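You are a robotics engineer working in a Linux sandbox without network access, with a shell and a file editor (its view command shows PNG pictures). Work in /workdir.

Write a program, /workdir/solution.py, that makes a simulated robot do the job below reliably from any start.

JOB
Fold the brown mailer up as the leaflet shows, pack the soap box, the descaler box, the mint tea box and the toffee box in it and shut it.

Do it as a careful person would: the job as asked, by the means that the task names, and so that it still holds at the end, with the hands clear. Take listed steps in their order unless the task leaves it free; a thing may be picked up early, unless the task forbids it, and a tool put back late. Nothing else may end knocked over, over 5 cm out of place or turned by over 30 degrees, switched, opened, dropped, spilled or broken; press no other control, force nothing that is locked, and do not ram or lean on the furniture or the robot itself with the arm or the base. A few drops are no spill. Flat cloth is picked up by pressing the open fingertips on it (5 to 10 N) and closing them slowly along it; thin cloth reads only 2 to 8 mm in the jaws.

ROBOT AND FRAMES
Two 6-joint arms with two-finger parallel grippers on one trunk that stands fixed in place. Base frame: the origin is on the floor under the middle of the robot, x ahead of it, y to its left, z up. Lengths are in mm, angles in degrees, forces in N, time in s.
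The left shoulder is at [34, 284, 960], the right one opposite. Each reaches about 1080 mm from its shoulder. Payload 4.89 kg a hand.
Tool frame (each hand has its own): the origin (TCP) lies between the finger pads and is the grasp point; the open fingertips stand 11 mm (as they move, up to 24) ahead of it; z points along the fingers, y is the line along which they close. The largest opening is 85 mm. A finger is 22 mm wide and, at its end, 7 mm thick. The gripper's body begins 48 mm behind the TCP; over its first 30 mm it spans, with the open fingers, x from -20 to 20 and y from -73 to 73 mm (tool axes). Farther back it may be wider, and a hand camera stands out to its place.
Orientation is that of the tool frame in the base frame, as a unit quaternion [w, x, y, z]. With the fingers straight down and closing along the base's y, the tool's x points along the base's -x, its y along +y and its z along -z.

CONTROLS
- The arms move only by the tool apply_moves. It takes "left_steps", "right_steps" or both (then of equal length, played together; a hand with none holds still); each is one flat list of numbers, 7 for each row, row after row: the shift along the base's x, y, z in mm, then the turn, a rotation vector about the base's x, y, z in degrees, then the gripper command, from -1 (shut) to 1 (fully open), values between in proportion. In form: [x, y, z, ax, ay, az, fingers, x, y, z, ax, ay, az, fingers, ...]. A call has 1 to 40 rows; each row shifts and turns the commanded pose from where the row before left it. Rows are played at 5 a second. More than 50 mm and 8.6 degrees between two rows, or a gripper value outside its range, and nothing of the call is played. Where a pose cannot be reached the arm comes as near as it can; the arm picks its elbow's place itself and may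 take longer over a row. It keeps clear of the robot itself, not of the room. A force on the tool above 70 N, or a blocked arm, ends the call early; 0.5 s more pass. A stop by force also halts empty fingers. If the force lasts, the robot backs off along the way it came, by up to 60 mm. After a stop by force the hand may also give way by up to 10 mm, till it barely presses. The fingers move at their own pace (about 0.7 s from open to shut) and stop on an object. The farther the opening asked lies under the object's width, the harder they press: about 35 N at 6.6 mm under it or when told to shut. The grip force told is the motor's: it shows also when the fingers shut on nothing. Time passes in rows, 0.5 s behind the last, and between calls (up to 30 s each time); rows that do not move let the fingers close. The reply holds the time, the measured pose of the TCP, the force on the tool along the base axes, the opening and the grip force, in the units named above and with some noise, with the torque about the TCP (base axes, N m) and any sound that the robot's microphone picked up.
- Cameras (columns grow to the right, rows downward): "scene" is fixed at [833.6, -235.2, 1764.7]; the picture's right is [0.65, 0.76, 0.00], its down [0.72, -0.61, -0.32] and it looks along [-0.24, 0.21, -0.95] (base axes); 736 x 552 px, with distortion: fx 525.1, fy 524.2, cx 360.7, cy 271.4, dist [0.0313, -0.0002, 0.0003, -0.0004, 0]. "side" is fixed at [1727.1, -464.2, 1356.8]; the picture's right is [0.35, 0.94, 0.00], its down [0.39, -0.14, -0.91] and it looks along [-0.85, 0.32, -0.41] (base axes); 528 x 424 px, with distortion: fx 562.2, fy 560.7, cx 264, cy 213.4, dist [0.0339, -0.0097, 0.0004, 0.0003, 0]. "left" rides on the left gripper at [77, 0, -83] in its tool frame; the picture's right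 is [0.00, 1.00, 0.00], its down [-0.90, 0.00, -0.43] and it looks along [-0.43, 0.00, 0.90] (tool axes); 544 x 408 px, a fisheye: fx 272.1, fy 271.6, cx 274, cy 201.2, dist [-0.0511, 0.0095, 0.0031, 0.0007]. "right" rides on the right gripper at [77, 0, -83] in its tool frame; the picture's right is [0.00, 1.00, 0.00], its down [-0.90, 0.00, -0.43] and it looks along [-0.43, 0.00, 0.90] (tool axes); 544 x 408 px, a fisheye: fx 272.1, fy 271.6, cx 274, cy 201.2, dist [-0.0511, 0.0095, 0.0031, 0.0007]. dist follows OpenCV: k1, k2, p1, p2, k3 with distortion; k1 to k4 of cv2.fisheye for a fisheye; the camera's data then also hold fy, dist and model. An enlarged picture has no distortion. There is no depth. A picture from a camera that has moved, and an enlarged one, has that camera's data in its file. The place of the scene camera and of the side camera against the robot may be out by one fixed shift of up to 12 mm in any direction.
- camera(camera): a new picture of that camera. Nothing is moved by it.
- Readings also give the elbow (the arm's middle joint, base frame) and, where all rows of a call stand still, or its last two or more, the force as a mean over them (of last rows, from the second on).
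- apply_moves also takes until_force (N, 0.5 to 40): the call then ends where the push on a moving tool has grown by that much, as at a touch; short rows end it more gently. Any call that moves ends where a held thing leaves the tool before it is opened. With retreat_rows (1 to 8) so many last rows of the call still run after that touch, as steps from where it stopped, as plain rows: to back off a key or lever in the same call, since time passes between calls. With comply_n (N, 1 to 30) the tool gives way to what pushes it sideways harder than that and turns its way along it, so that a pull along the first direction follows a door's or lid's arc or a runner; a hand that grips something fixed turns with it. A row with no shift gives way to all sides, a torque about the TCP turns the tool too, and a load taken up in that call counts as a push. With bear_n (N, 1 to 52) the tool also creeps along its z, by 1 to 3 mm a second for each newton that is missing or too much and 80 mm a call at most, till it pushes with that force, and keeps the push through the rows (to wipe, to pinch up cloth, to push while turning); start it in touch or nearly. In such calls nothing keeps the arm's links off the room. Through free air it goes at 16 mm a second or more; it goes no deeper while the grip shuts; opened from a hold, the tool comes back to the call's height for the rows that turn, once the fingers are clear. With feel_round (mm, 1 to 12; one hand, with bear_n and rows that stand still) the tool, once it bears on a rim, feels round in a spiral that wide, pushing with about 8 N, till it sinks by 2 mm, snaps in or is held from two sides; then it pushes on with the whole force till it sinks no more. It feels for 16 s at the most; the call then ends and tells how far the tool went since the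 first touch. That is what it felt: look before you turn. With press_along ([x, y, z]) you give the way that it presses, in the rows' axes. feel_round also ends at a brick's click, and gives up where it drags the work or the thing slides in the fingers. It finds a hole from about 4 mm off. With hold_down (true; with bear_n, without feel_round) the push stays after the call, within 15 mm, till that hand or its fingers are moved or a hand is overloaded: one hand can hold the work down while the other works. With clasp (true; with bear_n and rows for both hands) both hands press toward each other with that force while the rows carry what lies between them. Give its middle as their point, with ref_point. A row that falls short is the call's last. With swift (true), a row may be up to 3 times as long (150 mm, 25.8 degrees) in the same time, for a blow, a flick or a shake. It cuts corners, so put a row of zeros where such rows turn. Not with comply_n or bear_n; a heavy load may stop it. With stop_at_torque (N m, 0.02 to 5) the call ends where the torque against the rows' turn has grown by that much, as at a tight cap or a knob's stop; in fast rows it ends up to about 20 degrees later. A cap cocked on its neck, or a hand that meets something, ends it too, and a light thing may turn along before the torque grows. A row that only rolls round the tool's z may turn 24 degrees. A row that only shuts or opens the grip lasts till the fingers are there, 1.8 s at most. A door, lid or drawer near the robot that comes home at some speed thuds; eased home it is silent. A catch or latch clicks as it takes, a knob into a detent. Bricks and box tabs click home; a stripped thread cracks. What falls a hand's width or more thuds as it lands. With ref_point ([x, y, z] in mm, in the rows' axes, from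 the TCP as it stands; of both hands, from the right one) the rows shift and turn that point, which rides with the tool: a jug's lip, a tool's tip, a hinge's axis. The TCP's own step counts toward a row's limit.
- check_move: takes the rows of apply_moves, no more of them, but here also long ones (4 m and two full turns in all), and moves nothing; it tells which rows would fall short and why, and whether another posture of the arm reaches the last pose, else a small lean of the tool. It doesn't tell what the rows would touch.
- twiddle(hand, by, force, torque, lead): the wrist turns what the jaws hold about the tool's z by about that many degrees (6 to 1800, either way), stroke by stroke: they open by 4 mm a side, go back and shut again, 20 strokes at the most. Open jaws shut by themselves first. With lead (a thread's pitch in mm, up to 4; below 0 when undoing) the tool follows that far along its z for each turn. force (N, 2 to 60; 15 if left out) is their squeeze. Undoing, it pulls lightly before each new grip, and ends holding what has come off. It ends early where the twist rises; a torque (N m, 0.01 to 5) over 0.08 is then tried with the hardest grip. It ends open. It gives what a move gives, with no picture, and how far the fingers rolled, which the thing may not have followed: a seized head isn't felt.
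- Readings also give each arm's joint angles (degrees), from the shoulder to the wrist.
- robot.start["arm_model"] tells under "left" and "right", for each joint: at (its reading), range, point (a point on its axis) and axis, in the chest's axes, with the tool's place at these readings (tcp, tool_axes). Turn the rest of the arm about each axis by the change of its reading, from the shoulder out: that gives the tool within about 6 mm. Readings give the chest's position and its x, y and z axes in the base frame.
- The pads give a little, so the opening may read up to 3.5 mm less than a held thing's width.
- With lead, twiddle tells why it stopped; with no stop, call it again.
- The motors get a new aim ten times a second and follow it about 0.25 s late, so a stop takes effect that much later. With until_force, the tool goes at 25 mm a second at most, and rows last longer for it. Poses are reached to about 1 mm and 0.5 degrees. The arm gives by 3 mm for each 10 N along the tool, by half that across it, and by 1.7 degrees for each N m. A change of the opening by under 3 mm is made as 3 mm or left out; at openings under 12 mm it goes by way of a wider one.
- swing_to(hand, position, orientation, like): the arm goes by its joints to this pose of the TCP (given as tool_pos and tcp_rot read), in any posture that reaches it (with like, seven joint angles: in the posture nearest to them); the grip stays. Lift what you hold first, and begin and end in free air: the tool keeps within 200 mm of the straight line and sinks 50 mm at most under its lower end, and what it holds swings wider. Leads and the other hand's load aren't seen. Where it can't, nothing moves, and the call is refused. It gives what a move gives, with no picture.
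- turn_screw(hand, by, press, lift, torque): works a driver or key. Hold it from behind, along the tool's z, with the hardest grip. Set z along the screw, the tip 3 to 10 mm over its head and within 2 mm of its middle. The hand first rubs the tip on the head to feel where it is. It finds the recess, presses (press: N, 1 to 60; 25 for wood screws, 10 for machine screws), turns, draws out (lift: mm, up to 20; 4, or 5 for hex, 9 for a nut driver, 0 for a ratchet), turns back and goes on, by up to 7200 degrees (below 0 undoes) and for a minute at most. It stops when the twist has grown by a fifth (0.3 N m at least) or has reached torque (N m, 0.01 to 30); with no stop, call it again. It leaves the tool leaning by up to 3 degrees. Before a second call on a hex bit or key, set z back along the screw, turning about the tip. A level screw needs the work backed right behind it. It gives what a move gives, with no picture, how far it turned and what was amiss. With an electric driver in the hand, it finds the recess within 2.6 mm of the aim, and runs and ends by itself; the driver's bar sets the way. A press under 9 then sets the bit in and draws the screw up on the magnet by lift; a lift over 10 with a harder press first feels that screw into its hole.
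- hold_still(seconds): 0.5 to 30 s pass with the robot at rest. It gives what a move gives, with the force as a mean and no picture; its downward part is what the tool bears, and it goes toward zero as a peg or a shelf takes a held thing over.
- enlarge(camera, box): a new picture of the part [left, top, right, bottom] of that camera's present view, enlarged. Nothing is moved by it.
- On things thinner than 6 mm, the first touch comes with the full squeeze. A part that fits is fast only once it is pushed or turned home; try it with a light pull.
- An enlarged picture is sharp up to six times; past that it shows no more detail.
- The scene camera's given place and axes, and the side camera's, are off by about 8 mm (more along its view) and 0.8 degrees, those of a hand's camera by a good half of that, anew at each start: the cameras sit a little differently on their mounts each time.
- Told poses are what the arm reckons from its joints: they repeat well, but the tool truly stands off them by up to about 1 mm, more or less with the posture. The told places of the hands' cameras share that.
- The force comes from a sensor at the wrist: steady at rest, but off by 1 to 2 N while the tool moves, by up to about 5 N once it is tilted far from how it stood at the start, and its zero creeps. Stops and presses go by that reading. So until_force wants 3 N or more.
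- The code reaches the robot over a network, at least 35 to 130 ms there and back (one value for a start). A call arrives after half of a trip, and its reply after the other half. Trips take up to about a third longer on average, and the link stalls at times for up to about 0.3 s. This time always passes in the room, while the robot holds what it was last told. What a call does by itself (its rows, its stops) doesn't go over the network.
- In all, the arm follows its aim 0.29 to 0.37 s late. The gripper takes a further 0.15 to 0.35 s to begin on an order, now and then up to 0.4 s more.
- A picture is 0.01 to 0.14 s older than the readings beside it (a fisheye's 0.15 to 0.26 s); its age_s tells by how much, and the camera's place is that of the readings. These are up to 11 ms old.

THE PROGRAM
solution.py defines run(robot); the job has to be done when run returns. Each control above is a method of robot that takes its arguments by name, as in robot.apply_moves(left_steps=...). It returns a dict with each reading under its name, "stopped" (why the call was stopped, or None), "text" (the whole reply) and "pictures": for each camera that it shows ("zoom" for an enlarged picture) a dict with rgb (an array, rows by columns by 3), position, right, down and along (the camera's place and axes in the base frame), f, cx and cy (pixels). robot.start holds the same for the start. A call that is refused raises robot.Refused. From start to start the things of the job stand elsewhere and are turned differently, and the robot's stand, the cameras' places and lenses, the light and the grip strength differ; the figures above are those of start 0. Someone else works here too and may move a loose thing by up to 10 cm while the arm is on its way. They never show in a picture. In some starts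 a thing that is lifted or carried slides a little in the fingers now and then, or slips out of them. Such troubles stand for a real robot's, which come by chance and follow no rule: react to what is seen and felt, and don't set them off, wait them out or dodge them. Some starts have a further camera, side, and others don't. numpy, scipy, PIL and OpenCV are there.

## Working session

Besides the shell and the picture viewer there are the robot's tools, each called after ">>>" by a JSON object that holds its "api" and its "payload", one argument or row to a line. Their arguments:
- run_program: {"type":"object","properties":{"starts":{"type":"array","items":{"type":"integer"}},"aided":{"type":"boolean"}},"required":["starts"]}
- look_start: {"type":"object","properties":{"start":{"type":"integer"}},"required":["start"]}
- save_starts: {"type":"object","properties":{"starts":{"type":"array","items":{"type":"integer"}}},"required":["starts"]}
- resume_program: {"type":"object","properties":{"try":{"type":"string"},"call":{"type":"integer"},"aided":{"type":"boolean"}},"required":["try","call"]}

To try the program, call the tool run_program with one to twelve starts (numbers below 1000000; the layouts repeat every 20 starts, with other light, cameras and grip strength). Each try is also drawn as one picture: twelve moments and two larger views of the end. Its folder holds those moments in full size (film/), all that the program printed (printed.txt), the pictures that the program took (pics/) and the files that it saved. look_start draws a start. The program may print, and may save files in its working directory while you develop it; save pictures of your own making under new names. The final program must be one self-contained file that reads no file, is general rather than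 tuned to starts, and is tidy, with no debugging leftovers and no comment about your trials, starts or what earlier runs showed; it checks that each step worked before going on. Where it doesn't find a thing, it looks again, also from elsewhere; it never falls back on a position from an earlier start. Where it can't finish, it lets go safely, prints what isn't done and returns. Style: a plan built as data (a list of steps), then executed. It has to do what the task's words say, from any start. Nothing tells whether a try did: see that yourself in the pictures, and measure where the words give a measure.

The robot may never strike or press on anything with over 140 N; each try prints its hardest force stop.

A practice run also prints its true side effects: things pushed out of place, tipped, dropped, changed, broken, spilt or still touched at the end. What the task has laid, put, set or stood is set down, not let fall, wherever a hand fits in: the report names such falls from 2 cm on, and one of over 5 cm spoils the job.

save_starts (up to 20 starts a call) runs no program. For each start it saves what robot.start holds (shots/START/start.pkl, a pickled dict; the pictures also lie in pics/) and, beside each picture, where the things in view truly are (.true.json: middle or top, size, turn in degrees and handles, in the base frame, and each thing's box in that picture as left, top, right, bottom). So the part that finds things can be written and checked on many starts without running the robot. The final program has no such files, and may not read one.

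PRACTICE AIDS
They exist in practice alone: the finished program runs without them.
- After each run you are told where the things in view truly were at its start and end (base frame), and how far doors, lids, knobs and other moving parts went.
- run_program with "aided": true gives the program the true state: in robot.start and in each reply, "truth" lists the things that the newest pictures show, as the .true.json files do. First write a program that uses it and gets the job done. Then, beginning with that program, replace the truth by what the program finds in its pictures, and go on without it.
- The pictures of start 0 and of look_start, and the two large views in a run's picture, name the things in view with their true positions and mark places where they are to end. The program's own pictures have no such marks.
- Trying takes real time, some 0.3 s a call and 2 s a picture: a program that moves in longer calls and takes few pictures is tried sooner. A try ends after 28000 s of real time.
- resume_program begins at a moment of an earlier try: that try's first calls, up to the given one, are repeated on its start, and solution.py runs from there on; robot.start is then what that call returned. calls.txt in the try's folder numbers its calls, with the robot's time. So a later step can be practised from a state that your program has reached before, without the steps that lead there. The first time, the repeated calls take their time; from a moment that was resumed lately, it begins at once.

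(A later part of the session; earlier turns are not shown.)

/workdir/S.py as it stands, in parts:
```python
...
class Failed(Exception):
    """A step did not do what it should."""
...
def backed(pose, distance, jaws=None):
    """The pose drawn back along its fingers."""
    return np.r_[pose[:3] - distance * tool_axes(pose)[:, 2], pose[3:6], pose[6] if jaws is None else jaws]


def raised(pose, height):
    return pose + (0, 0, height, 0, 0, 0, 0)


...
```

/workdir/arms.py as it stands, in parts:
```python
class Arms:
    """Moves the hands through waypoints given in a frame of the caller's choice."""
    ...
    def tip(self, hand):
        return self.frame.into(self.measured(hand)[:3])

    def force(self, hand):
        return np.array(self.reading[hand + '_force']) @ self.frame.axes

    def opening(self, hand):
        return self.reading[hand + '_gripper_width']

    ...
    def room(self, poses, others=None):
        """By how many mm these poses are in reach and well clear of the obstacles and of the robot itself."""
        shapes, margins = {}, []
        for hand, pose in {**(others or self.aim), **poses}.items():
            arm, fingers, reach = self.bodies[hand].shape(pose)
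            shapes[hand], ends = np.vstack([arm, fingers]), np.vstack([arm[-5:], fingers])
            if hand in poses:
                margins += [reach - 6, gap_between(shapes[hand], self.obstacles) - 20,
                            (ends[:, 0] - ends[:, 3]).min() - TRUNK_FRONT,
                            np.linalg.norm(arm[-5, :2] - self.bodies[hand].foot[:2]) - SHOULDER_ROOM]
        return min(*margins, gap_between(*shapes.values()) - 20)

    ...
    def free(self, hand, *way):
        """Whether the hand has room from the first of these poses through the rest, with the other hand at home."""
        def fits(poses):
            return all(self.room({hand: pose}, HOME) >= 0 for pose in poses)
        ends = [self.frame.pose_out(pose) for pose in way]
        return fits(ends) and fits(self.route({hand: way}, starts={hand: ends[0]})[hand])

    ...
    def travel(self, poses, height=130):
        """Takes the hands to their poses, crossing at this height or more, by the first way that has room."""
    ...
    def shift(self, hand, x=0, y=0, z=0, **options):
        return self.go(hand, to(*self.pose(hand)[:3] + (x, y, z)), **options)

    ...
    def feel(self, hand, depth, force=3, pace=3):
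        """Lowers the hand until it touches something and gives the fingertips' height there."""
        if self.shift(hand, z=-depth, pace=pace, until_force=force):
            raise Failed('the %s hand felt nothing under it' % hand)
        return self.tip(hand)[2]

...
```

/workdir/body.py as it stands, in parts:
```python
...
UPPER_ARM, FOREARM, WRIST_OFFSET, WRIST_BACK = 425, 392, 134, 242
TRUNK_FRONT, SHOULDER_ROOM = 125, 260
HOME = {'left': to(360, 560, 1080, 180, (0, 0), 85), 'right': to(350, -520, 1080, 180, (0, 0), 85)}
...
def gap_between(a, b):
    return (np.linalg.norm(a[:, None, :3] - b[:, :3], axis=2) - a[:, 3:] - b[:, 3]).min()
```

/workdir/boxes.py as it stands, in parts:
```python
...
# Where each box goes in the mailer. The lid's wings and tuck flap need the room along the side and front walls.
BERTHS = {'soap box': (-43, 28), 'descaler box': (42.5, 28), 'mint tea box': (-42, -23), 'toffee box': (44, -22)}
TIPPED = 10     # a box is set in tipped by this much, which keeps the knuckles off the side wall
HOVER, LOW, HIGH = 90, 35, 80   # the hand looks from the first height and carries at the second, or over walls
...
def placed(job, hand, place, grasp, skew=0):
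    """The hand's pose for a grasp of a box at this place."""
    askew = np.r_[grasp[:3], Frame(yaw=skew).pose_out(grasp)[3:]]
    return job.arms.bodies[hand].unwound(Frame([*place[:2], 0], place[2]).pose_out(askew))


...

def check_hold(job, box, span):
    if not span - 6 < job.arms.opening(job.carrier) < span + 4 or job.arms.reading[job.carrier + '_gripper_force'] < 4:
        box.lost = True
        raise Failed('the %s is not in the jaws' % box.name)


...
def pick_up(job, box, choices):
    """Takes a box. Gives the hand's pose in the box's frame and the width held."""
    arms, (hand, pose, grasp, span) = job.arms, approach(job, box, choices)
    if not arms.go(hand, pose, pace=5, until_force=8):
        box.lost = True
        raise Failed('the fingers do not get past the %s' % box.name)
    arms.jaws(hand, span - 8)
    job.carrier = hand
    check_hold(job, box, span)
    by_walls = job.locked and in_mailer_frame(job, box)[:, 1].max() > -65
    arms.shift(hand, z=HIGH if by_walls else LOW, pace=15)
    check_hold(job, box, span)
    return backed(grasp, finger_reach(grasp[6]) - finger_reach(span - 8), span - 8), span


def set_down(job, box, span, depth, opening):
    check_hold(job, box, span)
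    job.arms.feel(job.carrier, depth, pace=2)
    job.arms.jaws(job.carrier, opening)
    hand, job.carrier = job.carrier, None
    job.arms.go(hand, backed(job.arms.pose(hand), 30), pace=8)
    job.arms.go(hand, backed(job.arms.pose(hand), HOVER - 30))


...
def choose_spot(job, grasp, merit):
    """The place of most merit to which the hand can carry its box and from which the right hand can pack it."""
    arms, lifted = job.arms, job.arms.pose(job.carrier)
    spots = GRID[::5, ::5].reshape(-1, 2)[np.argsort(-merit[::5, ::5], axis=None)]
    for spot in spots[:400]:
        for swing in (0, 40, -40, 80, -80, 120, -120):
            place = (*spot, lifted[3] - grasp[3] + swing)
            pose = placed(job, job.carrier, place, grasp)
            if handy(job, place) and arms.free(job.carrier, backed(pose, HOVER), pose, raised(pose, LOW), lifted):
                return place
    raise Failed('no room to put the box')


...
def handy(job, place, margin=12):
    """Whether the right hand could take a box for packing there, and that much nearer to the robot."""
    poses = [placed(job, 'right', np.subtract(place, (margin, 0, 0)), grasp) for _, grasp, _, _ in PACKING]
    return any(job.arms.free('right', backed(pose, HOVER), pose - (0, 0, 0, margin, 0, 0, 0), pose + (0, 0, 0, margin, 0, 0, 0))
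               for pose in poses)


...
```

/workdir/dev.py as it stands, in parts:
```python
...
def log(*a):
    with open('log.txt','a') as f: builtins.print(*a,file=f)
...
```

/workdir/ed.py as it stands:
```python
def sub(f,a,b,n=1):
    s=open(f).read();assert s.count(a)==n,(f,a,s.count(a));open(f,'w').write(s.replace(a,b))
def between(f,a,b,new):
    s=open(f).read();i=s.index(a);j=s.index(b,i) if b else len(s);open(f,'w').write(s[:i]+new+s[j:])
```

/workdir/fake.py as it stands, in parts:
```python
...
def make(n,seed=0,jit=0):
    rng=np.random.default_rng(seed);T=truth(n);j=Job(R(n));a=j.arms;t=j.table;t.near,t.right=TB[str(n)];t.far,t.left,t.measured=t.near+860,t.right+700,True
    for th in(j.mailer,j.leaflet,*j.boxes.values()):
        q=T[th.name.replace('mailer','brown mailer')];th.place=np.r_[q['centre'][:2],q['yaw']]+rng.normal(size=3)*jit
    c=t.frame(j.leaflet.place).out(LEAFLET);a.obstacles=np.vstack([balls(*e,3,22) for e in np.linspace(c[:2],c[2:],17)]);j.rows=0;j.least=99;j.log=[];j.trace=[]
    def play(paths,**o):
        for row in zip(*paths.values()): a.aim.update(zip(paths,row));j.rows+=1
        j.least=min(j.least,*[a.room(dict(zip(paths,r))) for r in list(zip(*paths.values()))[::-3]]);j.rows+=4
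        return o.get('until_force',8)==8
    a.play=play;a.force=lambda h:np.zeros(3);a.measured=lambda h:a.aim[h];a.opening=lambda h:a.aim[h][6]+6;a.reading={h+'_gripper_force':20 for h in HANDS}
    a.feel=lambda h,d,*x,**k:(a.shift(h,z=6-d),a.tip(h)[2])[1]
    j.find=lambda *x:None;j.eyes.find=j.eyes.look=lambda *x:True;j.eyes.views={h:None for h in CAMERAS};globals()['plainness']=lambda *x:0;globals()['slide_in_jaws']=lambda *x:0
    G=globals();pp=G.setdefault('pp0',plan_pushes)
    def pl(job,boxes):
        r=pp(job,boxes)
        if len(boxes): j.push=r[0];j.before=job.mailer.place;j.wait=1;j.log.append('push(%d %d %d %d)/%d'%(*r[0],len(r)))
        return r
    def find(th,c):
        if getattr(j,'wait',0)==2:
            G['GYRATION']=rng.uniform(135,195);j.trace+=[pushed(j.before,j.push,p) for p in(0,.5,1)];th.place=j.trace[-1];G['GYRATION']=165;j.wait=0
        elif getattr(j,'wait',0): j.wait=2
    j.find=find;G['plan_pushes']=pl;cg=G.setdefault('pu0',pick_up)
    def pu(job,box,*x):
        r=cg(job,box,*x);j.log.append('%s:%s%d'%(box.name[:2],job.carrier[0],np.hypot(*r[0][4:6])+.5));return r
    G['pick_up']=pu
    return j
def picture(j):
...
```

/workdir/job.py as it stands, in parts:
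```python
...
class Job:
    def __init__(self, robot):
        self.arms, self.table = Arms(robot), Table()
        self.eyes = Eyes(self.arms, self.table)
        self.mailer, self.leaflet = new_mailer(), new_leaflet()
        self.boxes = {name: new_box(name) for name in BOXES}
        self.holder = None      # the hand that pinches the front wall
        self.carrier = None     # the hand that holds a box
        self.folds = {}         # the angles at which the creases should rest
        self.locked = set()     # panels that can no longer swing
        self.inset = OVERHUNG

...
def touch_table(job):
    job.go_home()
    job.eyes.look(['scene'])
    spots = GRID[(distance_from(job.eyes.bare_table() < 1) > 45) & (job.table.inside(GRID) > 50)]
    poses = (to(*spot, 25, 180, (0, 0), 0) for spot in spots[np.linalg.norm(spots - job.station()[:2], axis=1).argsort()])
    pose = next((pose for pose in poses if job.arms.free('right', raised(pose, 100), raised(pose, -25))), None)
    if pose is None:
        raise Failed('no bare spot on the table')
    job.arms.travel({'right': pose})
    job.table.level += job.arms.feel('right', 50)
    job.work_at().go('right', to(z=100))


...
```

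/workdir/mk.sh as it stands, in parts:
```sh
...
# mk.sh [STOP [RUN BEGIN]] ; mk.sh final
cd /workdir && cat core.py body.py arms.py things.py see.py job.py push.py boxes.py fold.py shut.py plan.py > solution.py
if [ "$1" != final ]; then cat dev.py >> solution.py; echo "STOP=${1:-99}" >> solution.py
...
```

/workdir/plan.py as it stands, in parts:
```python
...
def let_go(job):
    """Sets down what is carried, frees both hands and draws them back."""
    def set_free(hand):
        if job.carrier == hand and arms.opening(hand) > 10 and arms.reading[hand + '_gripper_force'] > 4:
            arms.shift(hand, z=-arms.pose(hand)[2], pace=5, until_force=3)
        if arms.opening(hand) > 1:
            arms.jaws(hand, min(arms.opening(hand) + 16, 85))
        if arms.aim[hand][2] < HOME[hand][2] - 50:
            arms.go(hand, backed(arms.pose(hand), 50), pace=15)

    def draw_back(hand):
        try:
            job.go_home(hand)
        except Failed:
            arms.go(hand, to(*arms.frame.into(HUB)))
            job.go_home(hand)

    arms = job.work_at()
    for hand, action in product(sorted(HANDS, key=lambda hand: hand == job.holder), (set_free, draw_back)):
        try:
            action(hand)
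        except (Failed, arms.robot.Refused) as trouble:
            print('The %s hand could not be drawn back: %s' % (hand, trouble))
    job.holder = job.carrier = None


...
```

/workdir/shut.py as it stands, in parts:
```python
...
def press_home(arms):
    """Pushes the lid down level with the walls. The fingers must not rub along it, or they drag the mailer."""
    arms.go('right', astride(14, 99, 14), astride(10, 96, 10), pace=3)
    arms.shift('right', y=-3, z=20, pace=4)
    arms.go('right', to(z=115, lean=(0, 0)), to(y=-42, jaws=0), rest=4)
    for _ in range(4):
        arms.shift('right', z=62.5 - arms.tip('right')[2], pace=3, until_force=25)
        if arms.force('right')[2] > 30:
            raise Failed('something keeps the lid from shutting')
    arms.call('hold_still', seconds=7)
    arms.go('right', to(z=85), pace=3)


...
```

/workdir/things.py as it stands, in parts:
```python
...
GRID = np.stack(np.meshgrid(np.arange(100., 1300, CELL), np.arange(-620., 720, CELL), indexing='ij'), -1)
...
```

```bash
cd /workdir && python - <<'EOF'
from ed import *
sub('body.py',"TRUNK_FRONT, SHOULDER_ROOM = 125, 260","TRUNK_FRONT, SHOULDER_ROOM = 125, 275")
sub('arms.py',"np.vstack([arm[-5:], fingers])","np.vstack([arm[-14:], fingers])")
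sub('arms.py',"(ends[:, 0] - ends[:, 3]).min() - TRUNK_FRONT,","(ends[:, 0] - ends[:, 3]).min() - TRUNK_FRONT, gap_between(fingers, arm[:-14]) - 45,")
sub('boxes.py',"BERTHS = {'soap box': (-43, 28), 'descaler box': (42.5, 28), 'mint tea box': (-42, -23), 'toffee box': (44, -22)}","BERTHS = {'soap box': (-40, 27), 'descaler box': (39, 27), 'mint tea box': (-39.5, -23), 'toffee box': (38.5, -22)}")
between('boxes.py',"    spots = GRID[::5, ::5]","    raise Failed('no room to put","""    spots = GRID[::5, ::5].reshape(-1, 2)[np.argsort(-merit[::5, ::5], axis=None)]
    for spot in spots[np.unique(np.int32(np.geomspace(1, 1000, 900))) - 1]:
        for swing in sorted(range(-150, 181, 30), key=abs):
            place = (*spot, lifted[3] - grasp[3] + swing)
            pose = placed(job, job.carrier, place, grasp)
            if handy(job, place) and arms.free(job.carrier, backed(pose, HOVER), pose, raised(pose, LOW), lifted):
                return place
""")
sub('boxes.py',"job.arms.feel(job.carrier, depth, pace=2)","job.arms.feel(job.carrier, depth, 5, 2)")
sub('job.py',"job.arms.feel('right', 50)","job.arms.feel('right', 50, pace=2)")
sub('fake.py',"    G['pick_up']=pu\n","""    G['pick_up']=pu;cs=G.setdefault('cs0',choose_spot)
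    def cs1(job,grasp,merit):
        p=cs(job,grasp,merit);j.log[-1]+='(%d %d:%d)'%(*p[:2],merit.flat[np.linalg.norm(GRID-p[:2],axis=2).argmin()]+np.linalg.norm(job.arms.pose(job.carrier)[:2]-p[:2])/15);return p
    G['choose_spot']=cs1;a.call=lambda *x,**k:None;Arms.clicks=property(lambda s:2,lambda s,v:None)
""")
EOF
time ./fk.sh
```

```text
0 656s cpu10 mi:r15(280 -100:39) to:r0(260 200:30) PP  [8:-10]
1 711s cpu12 so:r0(280 -40:39) de:r0(280 120:40) mi:r20(260 240:28) to:r15(260 -200:19) PPP  [8:-10]
2 654s cpu10 de:r0(400 140:40) mi:r35(320 220:29) to:r25(400 -160:26) PP  [8:-10]
3 649s cpu13 mi:r0(340 80:38) to:r15(260 160:32) PP  [8:-10]
4 692s cpu13 so:r0(340 60:40) de:r0(400 160:40) mi:r15(320 260:40) to:l10(300 160:22) PP  [8:-10]
5 680s cpu11 so:r0(400 60:40) de:r0(280 -120:40) mi:r15(380 180:40) to:r20(300 0:39) PP  [8:-10]
6 724s cpu13 so:r0(320 -80:40) de:r0(360 40:40) mi:r45(380 160:39) to:r30(280 220:39) PPPPPso:r12 de:r12 mi:r12  [8:-10]
7 723s cpu12 so:r0(280 -140:40) de:r0(280 100:40) mi:r15(280 -20:28) to:r15(280 220:36) PPPP  [8:-10]
8 665s cpu9 de:r0(280 -140:40) mi:r5(320 260:40) to:r20(280 0:37) PP  [8:-10]
9 654s cpu9 so:r0(380 -160:40) mi:r20(340 -40:39) to:r35(360 200:39) PP  [8:-10]
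10 673s cpu11 so:r0(280 -40:40) de:r0(420 120:40) mi:r15(300 120:39) to:r50(360 -140:39) PP  [8:-10]
11 722s cpu12 mi:r30(400 -180:39) to:r20(420 240:40) PPPPPPPPso:r12 de:r12  [8:-10]
12 650s cpu12 de:r0(300 -140:40) mi:r10(420 40:36) to:r23(360 140:39) P  [8:-10]
13 651s cpu10 so:r0(340 -60:40) mi:r50(420 120:39) to:r15(420 240:39) PP  [8:-10]
14 669s cpu11 de:r0(440 140:37) mi:r15(340 -180:40) to:r15(340 -20:39) PP  [8:-10]
15 641s cpu10 mi:r10(320 40:39) to:r15(360 -200:35) PP  [8:-10]
16 658s cpu10 so:r0(280 -120:40) mi:r5(300 20:39) to:r20(340 220:40) PP  [8:-10]
17 725s cpu13 so:r0(360 400:40) mi:r5(260 200:22) to:l5(260 -80:12) PPPP  [8:-10]
18 678s cpu12 de:r0(340 20:40) mi:l23(360 -120:39) to:r5(320 240:32) PP  [8:-10]
19 653s cpu9 mi:r5(320 -240:39) to:r5(320 200:39) PP  [8:-10]
real	1m57.501s
user	3m45.481s
sys	0m6.470s
```

```bash
cd /workdir && python - <<'EOF'
from ed import *
sub('shut.py',"""        arms.shift('right', z=62.5 - arms.tip('right')[2], pace=3, until_force=25)
        if arms.force('right')[2] > 30:
""","""        if not arms.shift('right', z=62.5 - arms.tip('right')[2], pace=3, until_force=24):
""")
between('plan.py',"    def set_free(hand):","        if arms.opening(hand) > 1:","""    def take_back(hand):
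        if laden(job, hand) and np.linalg.norm(arms.pose(hand)[:2] - job.source[:2]) > 10:
            arms.travel({hand: raised(job.source, LOW)}, 100 if job.locked else 0)

    def set_free(hand):
        if laden(job, hand):
            arms.shift(hand, z=-arms.pose(hand)[2], pace=5, until_force=5)
""")
sub('plan.py',"(set_free, draw_back)","(take_back, set_free, draw_back)")
sub('plan.py','"""Sets down what is carried,','"""Puts back what is carried,')
sub('boxes.py',"""def check_hold(job, box, span):
    if not span - 6 < job.arms.opening(job.carrier) < span + 4 or job.arms.reading[job.carrier + '_gripper_force'] < 4:
""","""def laden(job, hand):
    return hand == job.carrier and job.arms.opening(hand) > 10 and job.arms.reading[hand + '_gripper_force'] > 4


def check_hold(job, box, span):
    if not (laden(job, job.carrier) and span - 6 < job.arms.opening(job.carrier) < span + 4):
""")
sub('boxes.py',"    job.carrier = hand\n","    job.carrier, job.source = hand, arms.pose(hand)\n")
sub('job.py',"        self.carrier = None     # the hand that holds a box\n","        self.carrier = None     # the hand that holds a box\n        self.source = None      # the pose in which it took the box\n")
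sub('fake.py',"return o.get('until_force',8)==8","return o.get('until_force',8)>=8")
EOF
python fake.py 4 25 '[0,1]' | cut -c1-150; python v3.py 'range(100,106)'; ./mk.sh
```

```text
0 656s cpu9 mi:r15(280 -100:39) to:r0(260 200:30) push(156 71 265 130)/2 push(-156 -71 45 105)/1 so:r12 de:r12 mi:r12 to:r12  [8:-10]
1 711s cpu11 so:r0(280 -40:39) de:r0(280 120:40) mi:r20(260 240:28) to:r15(260 -200:19) push(156 -71 155 130)/3 push(-94 239 -15 105)/2 push(-94 239 -
100 T(2 3)
101 T(-1 0)
102 T(-7 2)
103 T(3 1)
104 T(4 -1) le(2 0 0)0.81
105 T(0 -6)
```

>>> {"api": "run_program", "payload": {
  "starts": [60,63,64,65,66,68,69,71,72,77,78,79],
  "aided": true
}}

```text
start 60: the program ran to its end; ended at 700 s after 358 calls; force stops 0; side effects: none; picture: runs/042_start60/film.png
truly, at the start (base frame, mm): brown mailer middle [632.0, -95.0, 741.0], turned -5.0 degrees; soap box middle [433.0, 116.0, 749.0], turned 87.0 degrees; brown mailer inside top [632.0, -91.0, 743.0], turned -5.0 degrees; descaler box middle [303.0, 104.0, 748.0], turned 34.0 degrees; mint tea box middle [987.0, -96.0, 749.0], turned 14.0 degrees; toffee box middle [829.0, 18.0, 748.0], turned -130.0 degrees; leaflet middle [562.0, 314.0, 873.0], turned 5.0 degrees; brown mailer left lid wing middle [540.0, 93.0, 741.0], turned to 0.0 degrees (shut 90.0, open 0.0); brown mailer front wall middle [623.0, -184.0, 741.0], turned to 0.0 degrees (shut 90.0, open 0.0); brown mailer tuck flap middle [657.0, 166.0, 741.0], turned to -0.0 degrees (shut 90.0, open 0.0); brown mailer right front ear middle [744.0, -194.0, 741.0], turned to -0.0 degrees (shut 90.0, open 0.0); brown mailer lid middle [649.0, 82.0, 741.0], turned to -0.0 degrees (shut 90.0, open 0.0); brown mailer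 left back ear middle [519.0, 4.0, 741.0], turned to 0.0 degrees (shut 90.0, open 0.0); brown mailer left front ear middle [503.0, -171.0, 741.0], turned to -0.0 degrees (shut 90.0, open 0.0); brown mailer right outer wall middle [760.0, -107.0, 741.0], turned to -0.0 degrees (shut 90.0, open 0.0); brown mailer back wall middle [640.0, -6.0, 741.0], turned to -0.0 degrees (shut 90.0, open 0.0)
truly, at the end (base frame, mm): brown mailer middle [600.0, -208.0, 741.0], turned -91.0 degrees; soap box middle [433.0, 116.0, 749.0], turned 87.0 degrees; brown mailer inside top [604.0, -208.0, 743.0], turned -91.0 degrees; descaler box middle [303.0, 104.0, 748.0], turned 34.0 degrees; mint tea box middle [281.0, -102.0, 749.0], turned -107.0 degrees; toffee box middle [260.0, 0.0, 748.0], turned -160.0 degrees; brown mailer right inner wall middle [598.0, -375.0, 811.0], turned to 1.1 degrees (shut 90.0, open 0.0); leaflet middle [562.0, 314.0, 873.0], turned 5.0 degrees; brown mailer right wall top middle [598.0, -352.0, 787.0], turned to 1.1 degrees (shut 90.0, open 0.0); brown mailer right front ear middle [563.0, -304.0, 773.0], turned to 86.4 degrees (shut 90.0, open 0.0); brown mailer right lid wing middle [671.0, -318.0, 860.0], turned to 0.3 degrees (shut 90.0, open 0.0)
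truly, parts that move: brown mailer left lid wing turns from 90 (shut) to 0 (open) degrees: 0 at the start, 0 to 1.5 on the way, 1.4 at the end; brown mailer front wall turns from 90 (shut) to 0 (open) degrees: 0 at the start, 0 to 144.5 on the way, 85.5 at the end; brown mailer tuck flap turns from 90 (shut) to 0 (open) degrees: -0 at the start, -0 to -0 on the way, -0 at the end; brown mailer right front ear turns from 90 (shut) to 0 (open) degrees: -0 at the start, -22.5 to 154.3 on the way, 86.4 at the end; brown mailer lid turns from 90 (shut) to 0 (open) degrees: -0 at the start, -0 to 11.1 on the way, 0.9 at the end; brown mailer left back ear turns from 90 (shut) to 0 (open) degrees: 0 at the start, -21.3 to 145.9 on the way, 82.2 at the end; brown mailer left front ear turns from 90 (shut) to 0 (open) degrees: -0 at the start, -22.5 to 154.2 on the way, 87.1 at the end; brown mailer right outer wall turns from 90 (shut) to 0 (open) degrees: -0 at the start, -2 to 89.3 on the way, 44.8 at the end
Trying to roll the left inner wall over and lock it: the tabs have not clicked home
Trying to roll the left inner wall over and lock it: the side wall is not in the jaws
Trying to roll the left inner wall over and lock it: the side wall is not in the jaws
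Trying to roll the left inner wall over and lock it: the side wall is not in the jaws
Not done: roll the left inner wall over and lock it; roll the right inner wall over and lock it; pack the soap box; pack the descaler box; pack the mint tea box; pack the toffee box; bend the lid's right wing; bend the lid's left wing; bend the tuck flap; shut the lid; draw the hands back

start 63: the program ran to its end; ended at 695 s after 359 calls; force stops 0; side effects: none; picture: runs/042_start63/film.png
truly, at the start (base frame, mm): brown mailer middle [595.0, -172.0, 741.0], turned -37.0 degrees; soap box middle [335.0, -166.0, 749.0], turned 28.0 degrees; brown mailer inside top [597.0, -169.0, 743.0], turned -37.0 degrees; descaler box middle [294.0, -24.0, 748.0], turned 70.0 degrees; mint tea box middle [878.0, -154.0, 749.0], turned 161.0 degrees; toffee box middle [941.0, -1.0, 748.0], turned 81.0 degrees; leaflet middle [631.0, 262.0, 873.0], turned 9.0 degrees; brown mailer left lid wing middle [614.0, 36.0, 741.0], turned to 0.0 degrees (shut 90.0, open 0.0); brown mailer tuck flap middle [751.0, 38.0, 741.0], turned to -0.0 degrees (shut 90.0, open 0.0); brown mailer lid middle [701.0, -30.0, 741.0], turned to -0.0 degrees (shut 90.0, open 0.0); brown mailer left back ear middle [551.0, -29.0, 741.0], turned to 0.0 degrees (shut 90.0, open 0.0); brown mailer right front ear middle [640.0, -315.0, 741.0], turned to -0.0 degrees (shut 90.0, open 0.0); brown mailer front wall middle [542.0, -244.0, 741.0], turned to 0.0 degrees (shut 90.0, open 0.0); brown mailer back wall middle [649.0, -100.0, 741.0], turned to -0.0 degrees (shut 90.0, open 0.0); brown mailer right outer wall middle [699.0, -249.0, 741.0], turned to -0.0 degrees (shut 90.0, open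 0.0); brown mailer left outer wall middle [492.0, -95.0, 741.0], turned to -0.0 degrees (shut 90.0, open 0.0)
truly, at the end (base frame, mm): brown mailer middle [600.0, -257.0, 741.0], turned -91.0 degrees; soap box middle [335.0, -166.0, 749.0], turned 28.0 degrees; brown mailer inside top [604.0, -257.0, 743.0], turned -91.0 degrees; descaler box middle [294.0, -24.0, 748.0], turned 70.0 degrees; mint tea box middle [340.0, 81.0, 749.0], turned 161.0 degrees; toffee box middle [259.0, 169.0, 748.0], turned 94.0 degrees; brown mailer right inner wall middle [597.0, -424.0, 811.0], turned to 1.1 degrees (shut 90.0, open 0.0); brown mailer right wall top middle [598.0, -401.0, 787.0], turned to 1.1 degrees (shut 90.0, open 0.0); brown mailer right front ear middle [563.0, -353.0, 773.0], turned to 86.5 degrees (shut 90.0, open 0.0); brown mailer right lid wing middle [673.0, -368.0, 860.0], turned to 0.2 degrees (shut 90.0, open 0.0); brown mailer right outer wall middle [598.0, -377.0, 763.0], turned to 44.8 degrees (shut 90.0, open 0.0)
truly, parts that move: brown mailer left lid wing turns from 90 (shut) to 0 (open) degrees: 0 at the start, 0 to 1.5 on the way, 1.4 at the end; brown mailer tuck flap turns from 90 (shut) to 0 (open) degrees: -0 at the start, -0 to -0 on the way, 0 at the end; brown mailer lid turns from 90 (shut) to 0 (open) degrees: -0 at the start, -0 to 10.9 on the way, 0.7 at the end; brown mailer left back ear turns from 90 (shut) to 0 (open) degrees: 0 at the start, -18.7 to 148.6 on the way, 81.2 at the end; brown mailer right front ear turns from 90 (shut) to 0 (open) degrees: -0 at the start, -21.1 to 154.4 on the way, 86.5 at the end; brown mailer front wall turns from 90 (shut) to 0 (open) degrees: 0 at the start, 0 to 144 on the way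, 85.1 at the end; brown mailer back wall turns from 90 (shut) to 0 (open) degrees: -0 at the start, -0 to 144.4 on the way, 81.9 at the end; brown mailer right outer wall turns from 90 (shut) to 0 (open) degrees: -0 at the start, -2 to 89.5 on the way, 44.8 at the end
Trying to roll the left inner wall over and lock it: the tabs have not clicked home
Trying to roll the left inner wall over and lock it: the side wall is not in the jaws
Trying to roll the left inner wall over and lock it: the side wall is not in the jaws
Trying to roll the left inner wall over and lock it: the side wall is not in the jaws
Not done: roll the left inner wall over and lock it; roll the right inner wall over and lock it; pack the soap box; pack the descaler box; pack the mint tea box; pack the toffee box; bend the lid's right wing; bend the lid's left wing; bend the tuck flap; shut the lid; draw the hands back

start 64: the program ran to its end; ended at 787 s after 399 calls; force stops 0; side effects: none; picture: runs/042_start64/film.png
truly, at the start (base frame, mm): brown mailer middle [694.0, -76.0, 741.0], turned 14.0 degrees; soap box middle [371.0, -41.0, 749.0], turned -128.0 degrees; brown mailer inside top [693.0, -72.0, 743.0], turned 14.0 degrees; descaler box middle [467.0, 12.0, 748.0], turned -18.0 degrees; mint tea box middle [889.0, 86.0, 749.0], turned -73.0 degrees; toffee box middle [986.0, 129.0, 748.0], turned -45.0 degrees; brown mailer left front ear middle [598.0, -190.0, 741.0], turned to -0.0 degrees (shut 90.0, open 0.0); leaflet middle [645.0, 394.0, 873.0], turned -2.0 degrees; brown mailer tuck flap middle [631.0, 178.0, 741.0], turned to -0.0 degrees (shut 90.0, open 0.0); brown mailer left lid wing middle [545.0, 71.0, 741.0], turned to 0.0 degrees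 (shut 90.0, open 0.0); brown mailer front wall middle [716.0, -162.0, 741.0], turned to 0.0 degrees (shut 90.0, open 0.0); brown mailer lid middle [651.0, 97.0, 741.0], turned to -0.0 degrees (shut 90.0, open 0.0); brown mailer left wall top middle [536.0, -115.0, 741.0], turned to 0.0 degrees (shut 90.0, open 0.0); brown mailer left outer wall middle [569.0, -107.0, 741.0], turned to -0.0 degrees (shut 90.0, open 0.0); brown mailer left inner wall middle [504.0, -123.0, 741.0], turned to 0.0 degrees (shut 90.0, open 0.0); brown mailer left back ear middle [555.0, -19.0, 741.0], turned to 0.0 degrees (shut 90.0, open 0.0)
truly, at the end (base frame, mm): brown mailer middle [595.0, -85.0, 741.0], turned -90.0 degrees; soap box middle [624.0, -47.0, 752.0], turned 90.0 degrees; brown mailer inside top [599.0, -85.0, 743.0], turned -90.0 degrees; descaler box middle [489.0, -113.0, 748.0], turned 91.0 degrees; mint tea box middle [320.0, 261.0, 749.0], turned -13.0 degrees; toffee box middle [321.0, -137.0, 748.0], turned -105.0 degrees; leaflet middle [645.0, 394.0, 873.0], turned -2.0 degrees
truly, parts that move: brown mailer left front ear turns from 90 (shut) to 0 (open) degrees: -0 at the start, -20 to 154.6 on the way, 89.5 at the end; brown mailer tuck flap turns from 90 (shut) to 0 (open) degrees: -0 at the start, -0 to -0 on the way, 0 at the end; brown mailer left lid wing turns from 90 (shut) to 0 (open) degrees: 0 at the start, 0 to 1.5 on the way, 1.3 at the end; brown mailer front wall turns from 90 (shut) to 0 (open) degrees: 0 at the start, 0 to 143.5 on the way, 90.1 at the end; brown mailer lid turns from 90 (shut) to 0 (open) degrees: -0 at the start, -0 to 10.4 on the way, 1.1 at the end; brown mailer left wall top turns from 90 (shut) to 0 (open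) degrees: 0 at the start, -0.9 to 94 on the way, 92.5 at the end; brown mailer left outer wall turns from 90 (shut) to 0 (open) degrees: -0 at the start, -0.3 to 90.4 on the way, 89.6 at the end; brown mailer left inner wall turns from 90 (shut) to 0 (open) degrees: 0 at the start, 0 to 110.5 on the way, 86.8 at the end
Trying to pack the descaler box: the descaler box is not in the jaws
Trying to pack the descaler box: the descaler box is not to be seen as expected
Trying to pack the descaler box: the descaler box is not to be seen as expected
Trying to pack the descaler box: the descaler box is not to be seen as expected
Not done: pack the descaler box; pack the mint tea box; pack the toffee box; bend the lid's right wing; bend the lid's left wing; bend the tuck flap; shut the lid; draw the hands back

start 65: the program ran to its end; ended at 952 s after 521 calls; force stops 0; side effects: none; picture: runs/042_start65/film.png
truly, at the start (base frame, mm): brown mailer middle [666.0, -83.0, 741.0], turned 7.0 degrees; soap box middle [470.0, 39.0, 749.0], turned -59.0 degrees; brown mailer inside top [666.0, -79.0, 743.0], turned 7.0 degrees; descaler box middle [369.0, -123.0, 748.0], turned 152.0 degrees; mint tea box middle [991.0, -144.0, 749.0], turned -117.0 degrees; toffee box middle [963.0, -20.0, 748.0], turned -101.0 degrees; brown mailer left lid wing middle [537.0, 82.0, 741.0], turned to 0.0 degrees (shut 90.0, open 0.0); brown mailer lid middle [646.0, 94.0, 741.0], turned to -0.0 degrees (shut 90.0, open 0.0); brown mailer tuck flap middle [637.0, 177.0, 741.0], turned to -0.0 degrees (shut 90.0, open 0.0); brown mailer left back ear middle [536.0, -9.0, 741.0], turned to 0.0 degrees (shut 90.0, open 0.0); brown mailer back wall middle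 [656.0, 6.0, 741.0], turned to -0.0 degrees (shut 90.0, open 0.0); leaflet middle [710.0, 330.0, 873.0], turned -3.0 degrees; brown mailer right lid wing middle [755.0, 107.0, 741.0], turned to 0.0 degrees (shut 90.0, open 0.0); brown mailer left outer wall middle [538.0, -97.0, 741.0], turned to -0.0 degrees (shut 90.0, open 0.0); brown mailer left wall top middle [504.0, -101.0, 741.0], turned to 0.0 degrees (shut 90.0, open 0.0); brown mailer left inner wall middle [471.0, -105.0, 741.0], turned to 0.0 degrees (shut 90.0, open 0.0)
truly, at the end (base frame, mm): brown mailer middle [597.0, -135.0, 741.0], turned -91.0 degrees; soap box middle [624.0, -93.0, 752.0], turned -91.0 degrees; brown mailer inside top [601.0, -135.0, 743.0], turned -91.0 degrees; descaler box middle [622.0, -174.0, 751.0], turned -90.0 degrees; mint tea box middle [574.0, -94.0, 752.0], turned 89.0 degrees; toffee box middle [576.0, -173.0, 751.0], turned 90.0 degrees
truly, parts that move: brown mailer left lid wing turns from 90 (shut) to 0 (open) degrees: 0 at the start, 0 to 158.9 on the way, 94 at the end; brown mailer lid turns from 90 (shut) to 0 (open) degrees: -0 at the start, -34.1 to 89.9 on the way, 89.9 at the end; brown mailer tuck flap turns from 90 (shut) to 0 (open) degrees: -0 at the start, -0 to 115.9 on the way, 89.7 at the end; brown mailer left back ear turns from 90 (shut) to 0 (open) degrees: 0 at the start, -21.2 to 148.6 on the way, 89.5 at the end; brown mailer back wall turns from 90 (shut) to 0 (open) degrees: -0 at the start, -0 to 145.4 on the way, 90.3 at the end; brown mailer right lid wing turns from 90 (shut) to 0 (open) degrees: 0 at the start, 0 to 159.3 on the way, 94 at the end; brown mailer left outer wall turns from 90 (shut) to 0 (open) degrees: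 -0 at the start, -0.2 to 90.4 on the way, 89.6 at the end; brown mailer left wall top turns from 90 (shut) to 0 (open) degrees: 0 at the start, -0.9 to 91.3 on the way, 86.1 at the end
Trying to put the mint tea box ready: no room to put the box
The mailer is folded, packed and shut.

start 66: the program ran to its end; ended at 877 s after 436 calls; force stops 0; side effects: none; picture: runs/042_start66/film.png
truly, at the start (base frame, mm): brown mailer middle [732.0, 11.0, 741.0], turned 53.0 degrees; soap box middle [382.0, -87.0, 749.0], turned 98.0 degrees; brown mailer inside top [729.0, 13.0, 743.0], turned 53.0 degrees; descaler box middle [421.0, 19.0, 748.0], turned 146.0 degrees; mint tea box middle [898.0, 255.0, 749.0], turned -147.0 degrees; toffee box middle [996.0, 48.0, 748.0], turned 28.0 degrees; leaflet middle [590.0, 381.0, 873.0], turned 5.0 degrees; brown mailer left inner wall middle [614.0, -145.0, 741.0], turned to 0.0 degrees (shut 90.0, open 0.0); brown mailer left wall top middle [634.0, -119.0, 741.0], turned to 0.0 degrees (shut 90.0, open 0.0); brown mailer left outer wall middle [655.0, -92.0, 741.0], turned to -0.0 degrees (shut 90.0, open 0.0); brown mailer left back ear middle [589.0, -32.0, 741.0], turned to 0.0 degrees (shut 90.0, open 0.0); brown mailer left front ear middle [730.0, -139.0, 741.0], turned to -0.0 degrees (shut 90.0, open 0.0); brown mailer right lid wing middle [656.0, 206.0, 741.0], turned to 0.0 degrees (shut 90.0, open 0.0); brown mailer left lid wing middle [524.0, 31.0, 741.0], turned to 0.0 degrees (shut 90.0, open 0.0); brown mailer right back ear middle [735.0, 161.0, 741.0], turned to 0.0 degrees (shut 90.0, open 0.0); brown mailer lid middle [591.0, 118.0, 741.0], turned to -0.0 degrees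 (shut 90.0, open 0.0)
truly, at the end (base frame, mm): brown mailer middle [597.0, -158.0, 741.0], turned -91.0 degrees; soap box middle [382.0, -87.0, 749.0], turned 98.0 degrees; brown mailer inside top [601.0, -158.0, 743.0], turned -91.0 degrees; descaler box middle [341.0, 20.0, 748.0], turned 147.0 degrees; mint tea box middle [342.0, 142.0, 749.0], turned -96.0 degrees; toffee box middle [280.0, 241.0, 748.0], turned 80.0 degrees; leaflet middle [590.0, 381.0, 873.0], turned 5.0 degrees; brown mailer right inner wall middle [595.0, -325.0, 811.0], turned to 1.0 degrees (shut 90.0, open 0.0); brown mailer right wall top middle [595.0, -302.0, 787.0], turned to 1.0 degrees (shut 90.0, open 0.0)
truly, parts that move: brown mailer left inner wall turns from 90 (shut) to 0 (open) degrees: 0 at the start, 0 to 113.1 on the way, 38.8 at the end; brown mailer left wall top turns from 90 (shut) to 0 (open) degrees: 0 at the start, -0.8 to 119.8 on the way, 80.1 at the end; brown mailer left outer wall turns from 90 (shut) to 0 (open) degrees: -0 at the start, -1.6 to 90.3 on the way, 21.1 at the end; brown mailer left back ear turns from 90 (shut) to 0 (open) degrees: 0 at the start, -20.2 to 143.2 on the way, 80.7 at the end; brown mailer left front ear turns from 90 (shut) to 0 (open) degrees: -0 at the start, -21.9 to 155.8 on the way, 88.2 at the end; brown mailer right lid wing turns from 90 (shut) to 0 (open) degrees: 0 at the start, 0 to 0.6 on the way, 0.4 at the end; brown mailer left lid wing turns from 90 (shut) to 0 (open) degrees: 0 at the start, 0 to 1.5 on the way, 1.4 at the end; brown mailer right back ear turns from 90 (shut) to 0 (open) degrees: 0 at the start, -20.2 to 151.8 on the way, 85.8 at the end
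Trying to put the mint tea box ready: the mint tea box is not in the jaws
Trying to put the toffee box ready: the toffee box is not to be seen as expected
Trying to roll the left inner wall over and lock it: the side wall does not stand
Trying to roll the left inner wall over and lock it: the side wall is not in the jaws
Trying to roll the left inner wall over and lock it: the side wall is not in the jaws
Trying to roll the left inner wall over and lock it: the side wall is not in the jaws
Not done: roll the left inner wall over and lock it; roll the right inner wall over and lock it; pack the soap box; pack the descaler box; pack the mint tea box; pack the toffee box; bend the lid's right wing; bend the lid's left wing; bend the tuck flap; shut the lid; draw the hands back

start 68: the program ran to its end; ended at 876 s after 501 calls; force stops 0; side effects: none; picture: runs/042_start68/film.png
truly, at the start (base frame, mm): brown mailer middle [600.0, -47.0, 741.0], turned 0.0 degrees; soap box middle [348.0, 99.0, 749.0], turned 169.0 degrees; brown mailer inside top [600.0, -43.0, 743.0], turned 0.0 degrees; descaler box middle [375.0, -150.0, 748.0], turned -174.0 degrees; mint tea box middle [787.0, 142.0, 749.0], turned 79.0 degrees; toffee box middle [959.0, -8.0, 748.0], turned -88.0 degrees; leaflet middle [644.0, 370.0, 873.0], turned -4.0 degrees; brown mailer left lid wing middle [491.0, 132.0, 741.0], turned to 0.0 degrees (shut 90.0, open 0.0); brown mailer tuck flap middle [601.0, 214.0, 741.0], turned to -0.0 degrees (shut 90.0, open 0.0); brown mailer lid middle [601.0, 130.0, 741.0], turned to -0.0 degrees (shut 90.0, open 0.0); brown mailer left back ear middle [479.0, 41.0, 741.0], turned to 0.0 degrees (shut 90.0, open 0.0);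 brown mailer back wall middle [600.0, 42.0, 741.0], turned to -0.0 degrees (shut 90.0, open 0.0); brown mailer right front ear middle [721.0, -136.0, 741.0], turned to -0.0 degrees (shut 90.0, open 0.0); brown mailer right lid wing middle [710.0, 131.0, 741.0], turned to 0.0 degrees (shut 90.0, open 0.0); brown mailer front wall middle [599.0, -137.0, 741.0], turned to 0.0 degrees (shut 90.0, open 0.0); brown mailer left outer wall middle [471.0, -47.0, 741.0], turned to -0.0 degrees (shut 90.0, open 0.0)
truly, at the end (base frame, mm): brown mailer middle [595.0, -83.0, 741.0], turned -91.0 degrees; soap box middle [622.0, -42.0, 752.0], turned -91.0 degrees; brown mailer inside top [599.0, -83.0, 743.0], turned -91.0 degrees; descaler box middle [620.0, -123.0, 751.0], turned 89.0 degrees; mint tea box middle [574.0, -43.0, 752.0], turned -91.0 degrees; toffee box middle [572.0, -122.0, 751.0], turned 89.0 degrees; leaflet middle [644.0, 370.0, 873.0], turned -4.0 degrees
truly, parts that move: brown mailer left lid wing turns from 90 (shut) to 0 (open) degrees: 0 at the start, 0 to 160.1 on the way, 94.8 at the end; brown mailer tuck flap turns from 90 (shut) to 0 (open) degrees: -0 at the start, -0.2 to 114.9 on the way, 89.7 at the end; brown mailer lid turns from 90 (shut) to 0 (open) degrees: -0 at the start, -33 to 90 on the way, 89.9 at the end; brown mailer left back ear turns from 90 (shut) to 0 (open) degrees: 0 at the start, -22.8 to 151 on the way, 89.6 at the end; brown mailer back wall turns from 90 (shut) to 0 (open) degrees: -0 at the start, -0 to 146 on the way, 90.4 at the end; brown mailer right front ear turns from 90 (shut) to 0 (open) degrees: -0 at the start, -21.4 to 152.9 on the way, 89.5 at the end; brown mailer right lid wing turns from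 90 (shut) to 0 (open) degrees: 0 at the start, 0 to 157.7 on the way, 93.2 at the end; brown mailer front wall turns from 90 (shut) to 0 (open) degrees: 0 at the start, 0 to 144.1 on the way, 89.4 at the end
The mailer is folded, packed and shut.

start 69: the program ran to its end; ended at 952 s after 517 calls; force stops 0; side effects: none; picture: runs/042_start69/film.png
truly, at the start (base frame, mm): brown mailer middle [675.0, -65.0, 741.0], turned -20.0 degrees; soap box middle [447.0, -163.0, 749.0], turned 67.0 degrees; brown mailer inside top [677.0, -62.0, 743.0], turned -20.0 degrees; descaler box middle [363.0, 83.0, 748.0], turned -143.0 degrees; mint tea box middle [1002.0, -89.0, 749.0], turned -147.0 degrees; toffee box middle [996.0, 62.0, 748.0], turned -132.0 degrees; leaflet middle [686.0, 348.0, 873.0], turned 0.0 degrees; brown mailer left lid wing middle [635.0, 140.0, 741.0], turned to 0.0 degrees (shut 90.0, open 0.0); brown mailer tuck flap middle [766.0, 180.0, 741.0], turned to -0.0 degrees (shut 90.0, open 0.0); brown mailer left back ear middle [592.0, 59.0, 741.0], turned to 0.0 degrees (shut 90.0, open 0.0); brown mailer lid middle [737.0, 101.0, 741.0], turned to -0.0 degrees (shut 90.0, open 0.0); brown mailer back wall middle [706.0, 19.0, 741.0], turned to -0.0 degrees (shut 90.0, open 0.0); brown mailer left wall top middle [523.0, -9.0, 741.0], turned to 0.0 degrees (shut 90.0, open 0.0); brown mailer left outer wall middle [554.0, -21.0, 741.0], turned to -0.0 degrees (shut 90.0, open 0.0); brown mailer left inner wall middle [491.0, 3.0, 741.0], turned to 0.0 degrees (shut 90.0, open 0.0); brown mailer front wall middle [644.0, -149.0, 741.0], turned to 0.0 degrees (shut 90.0, open 0.0)
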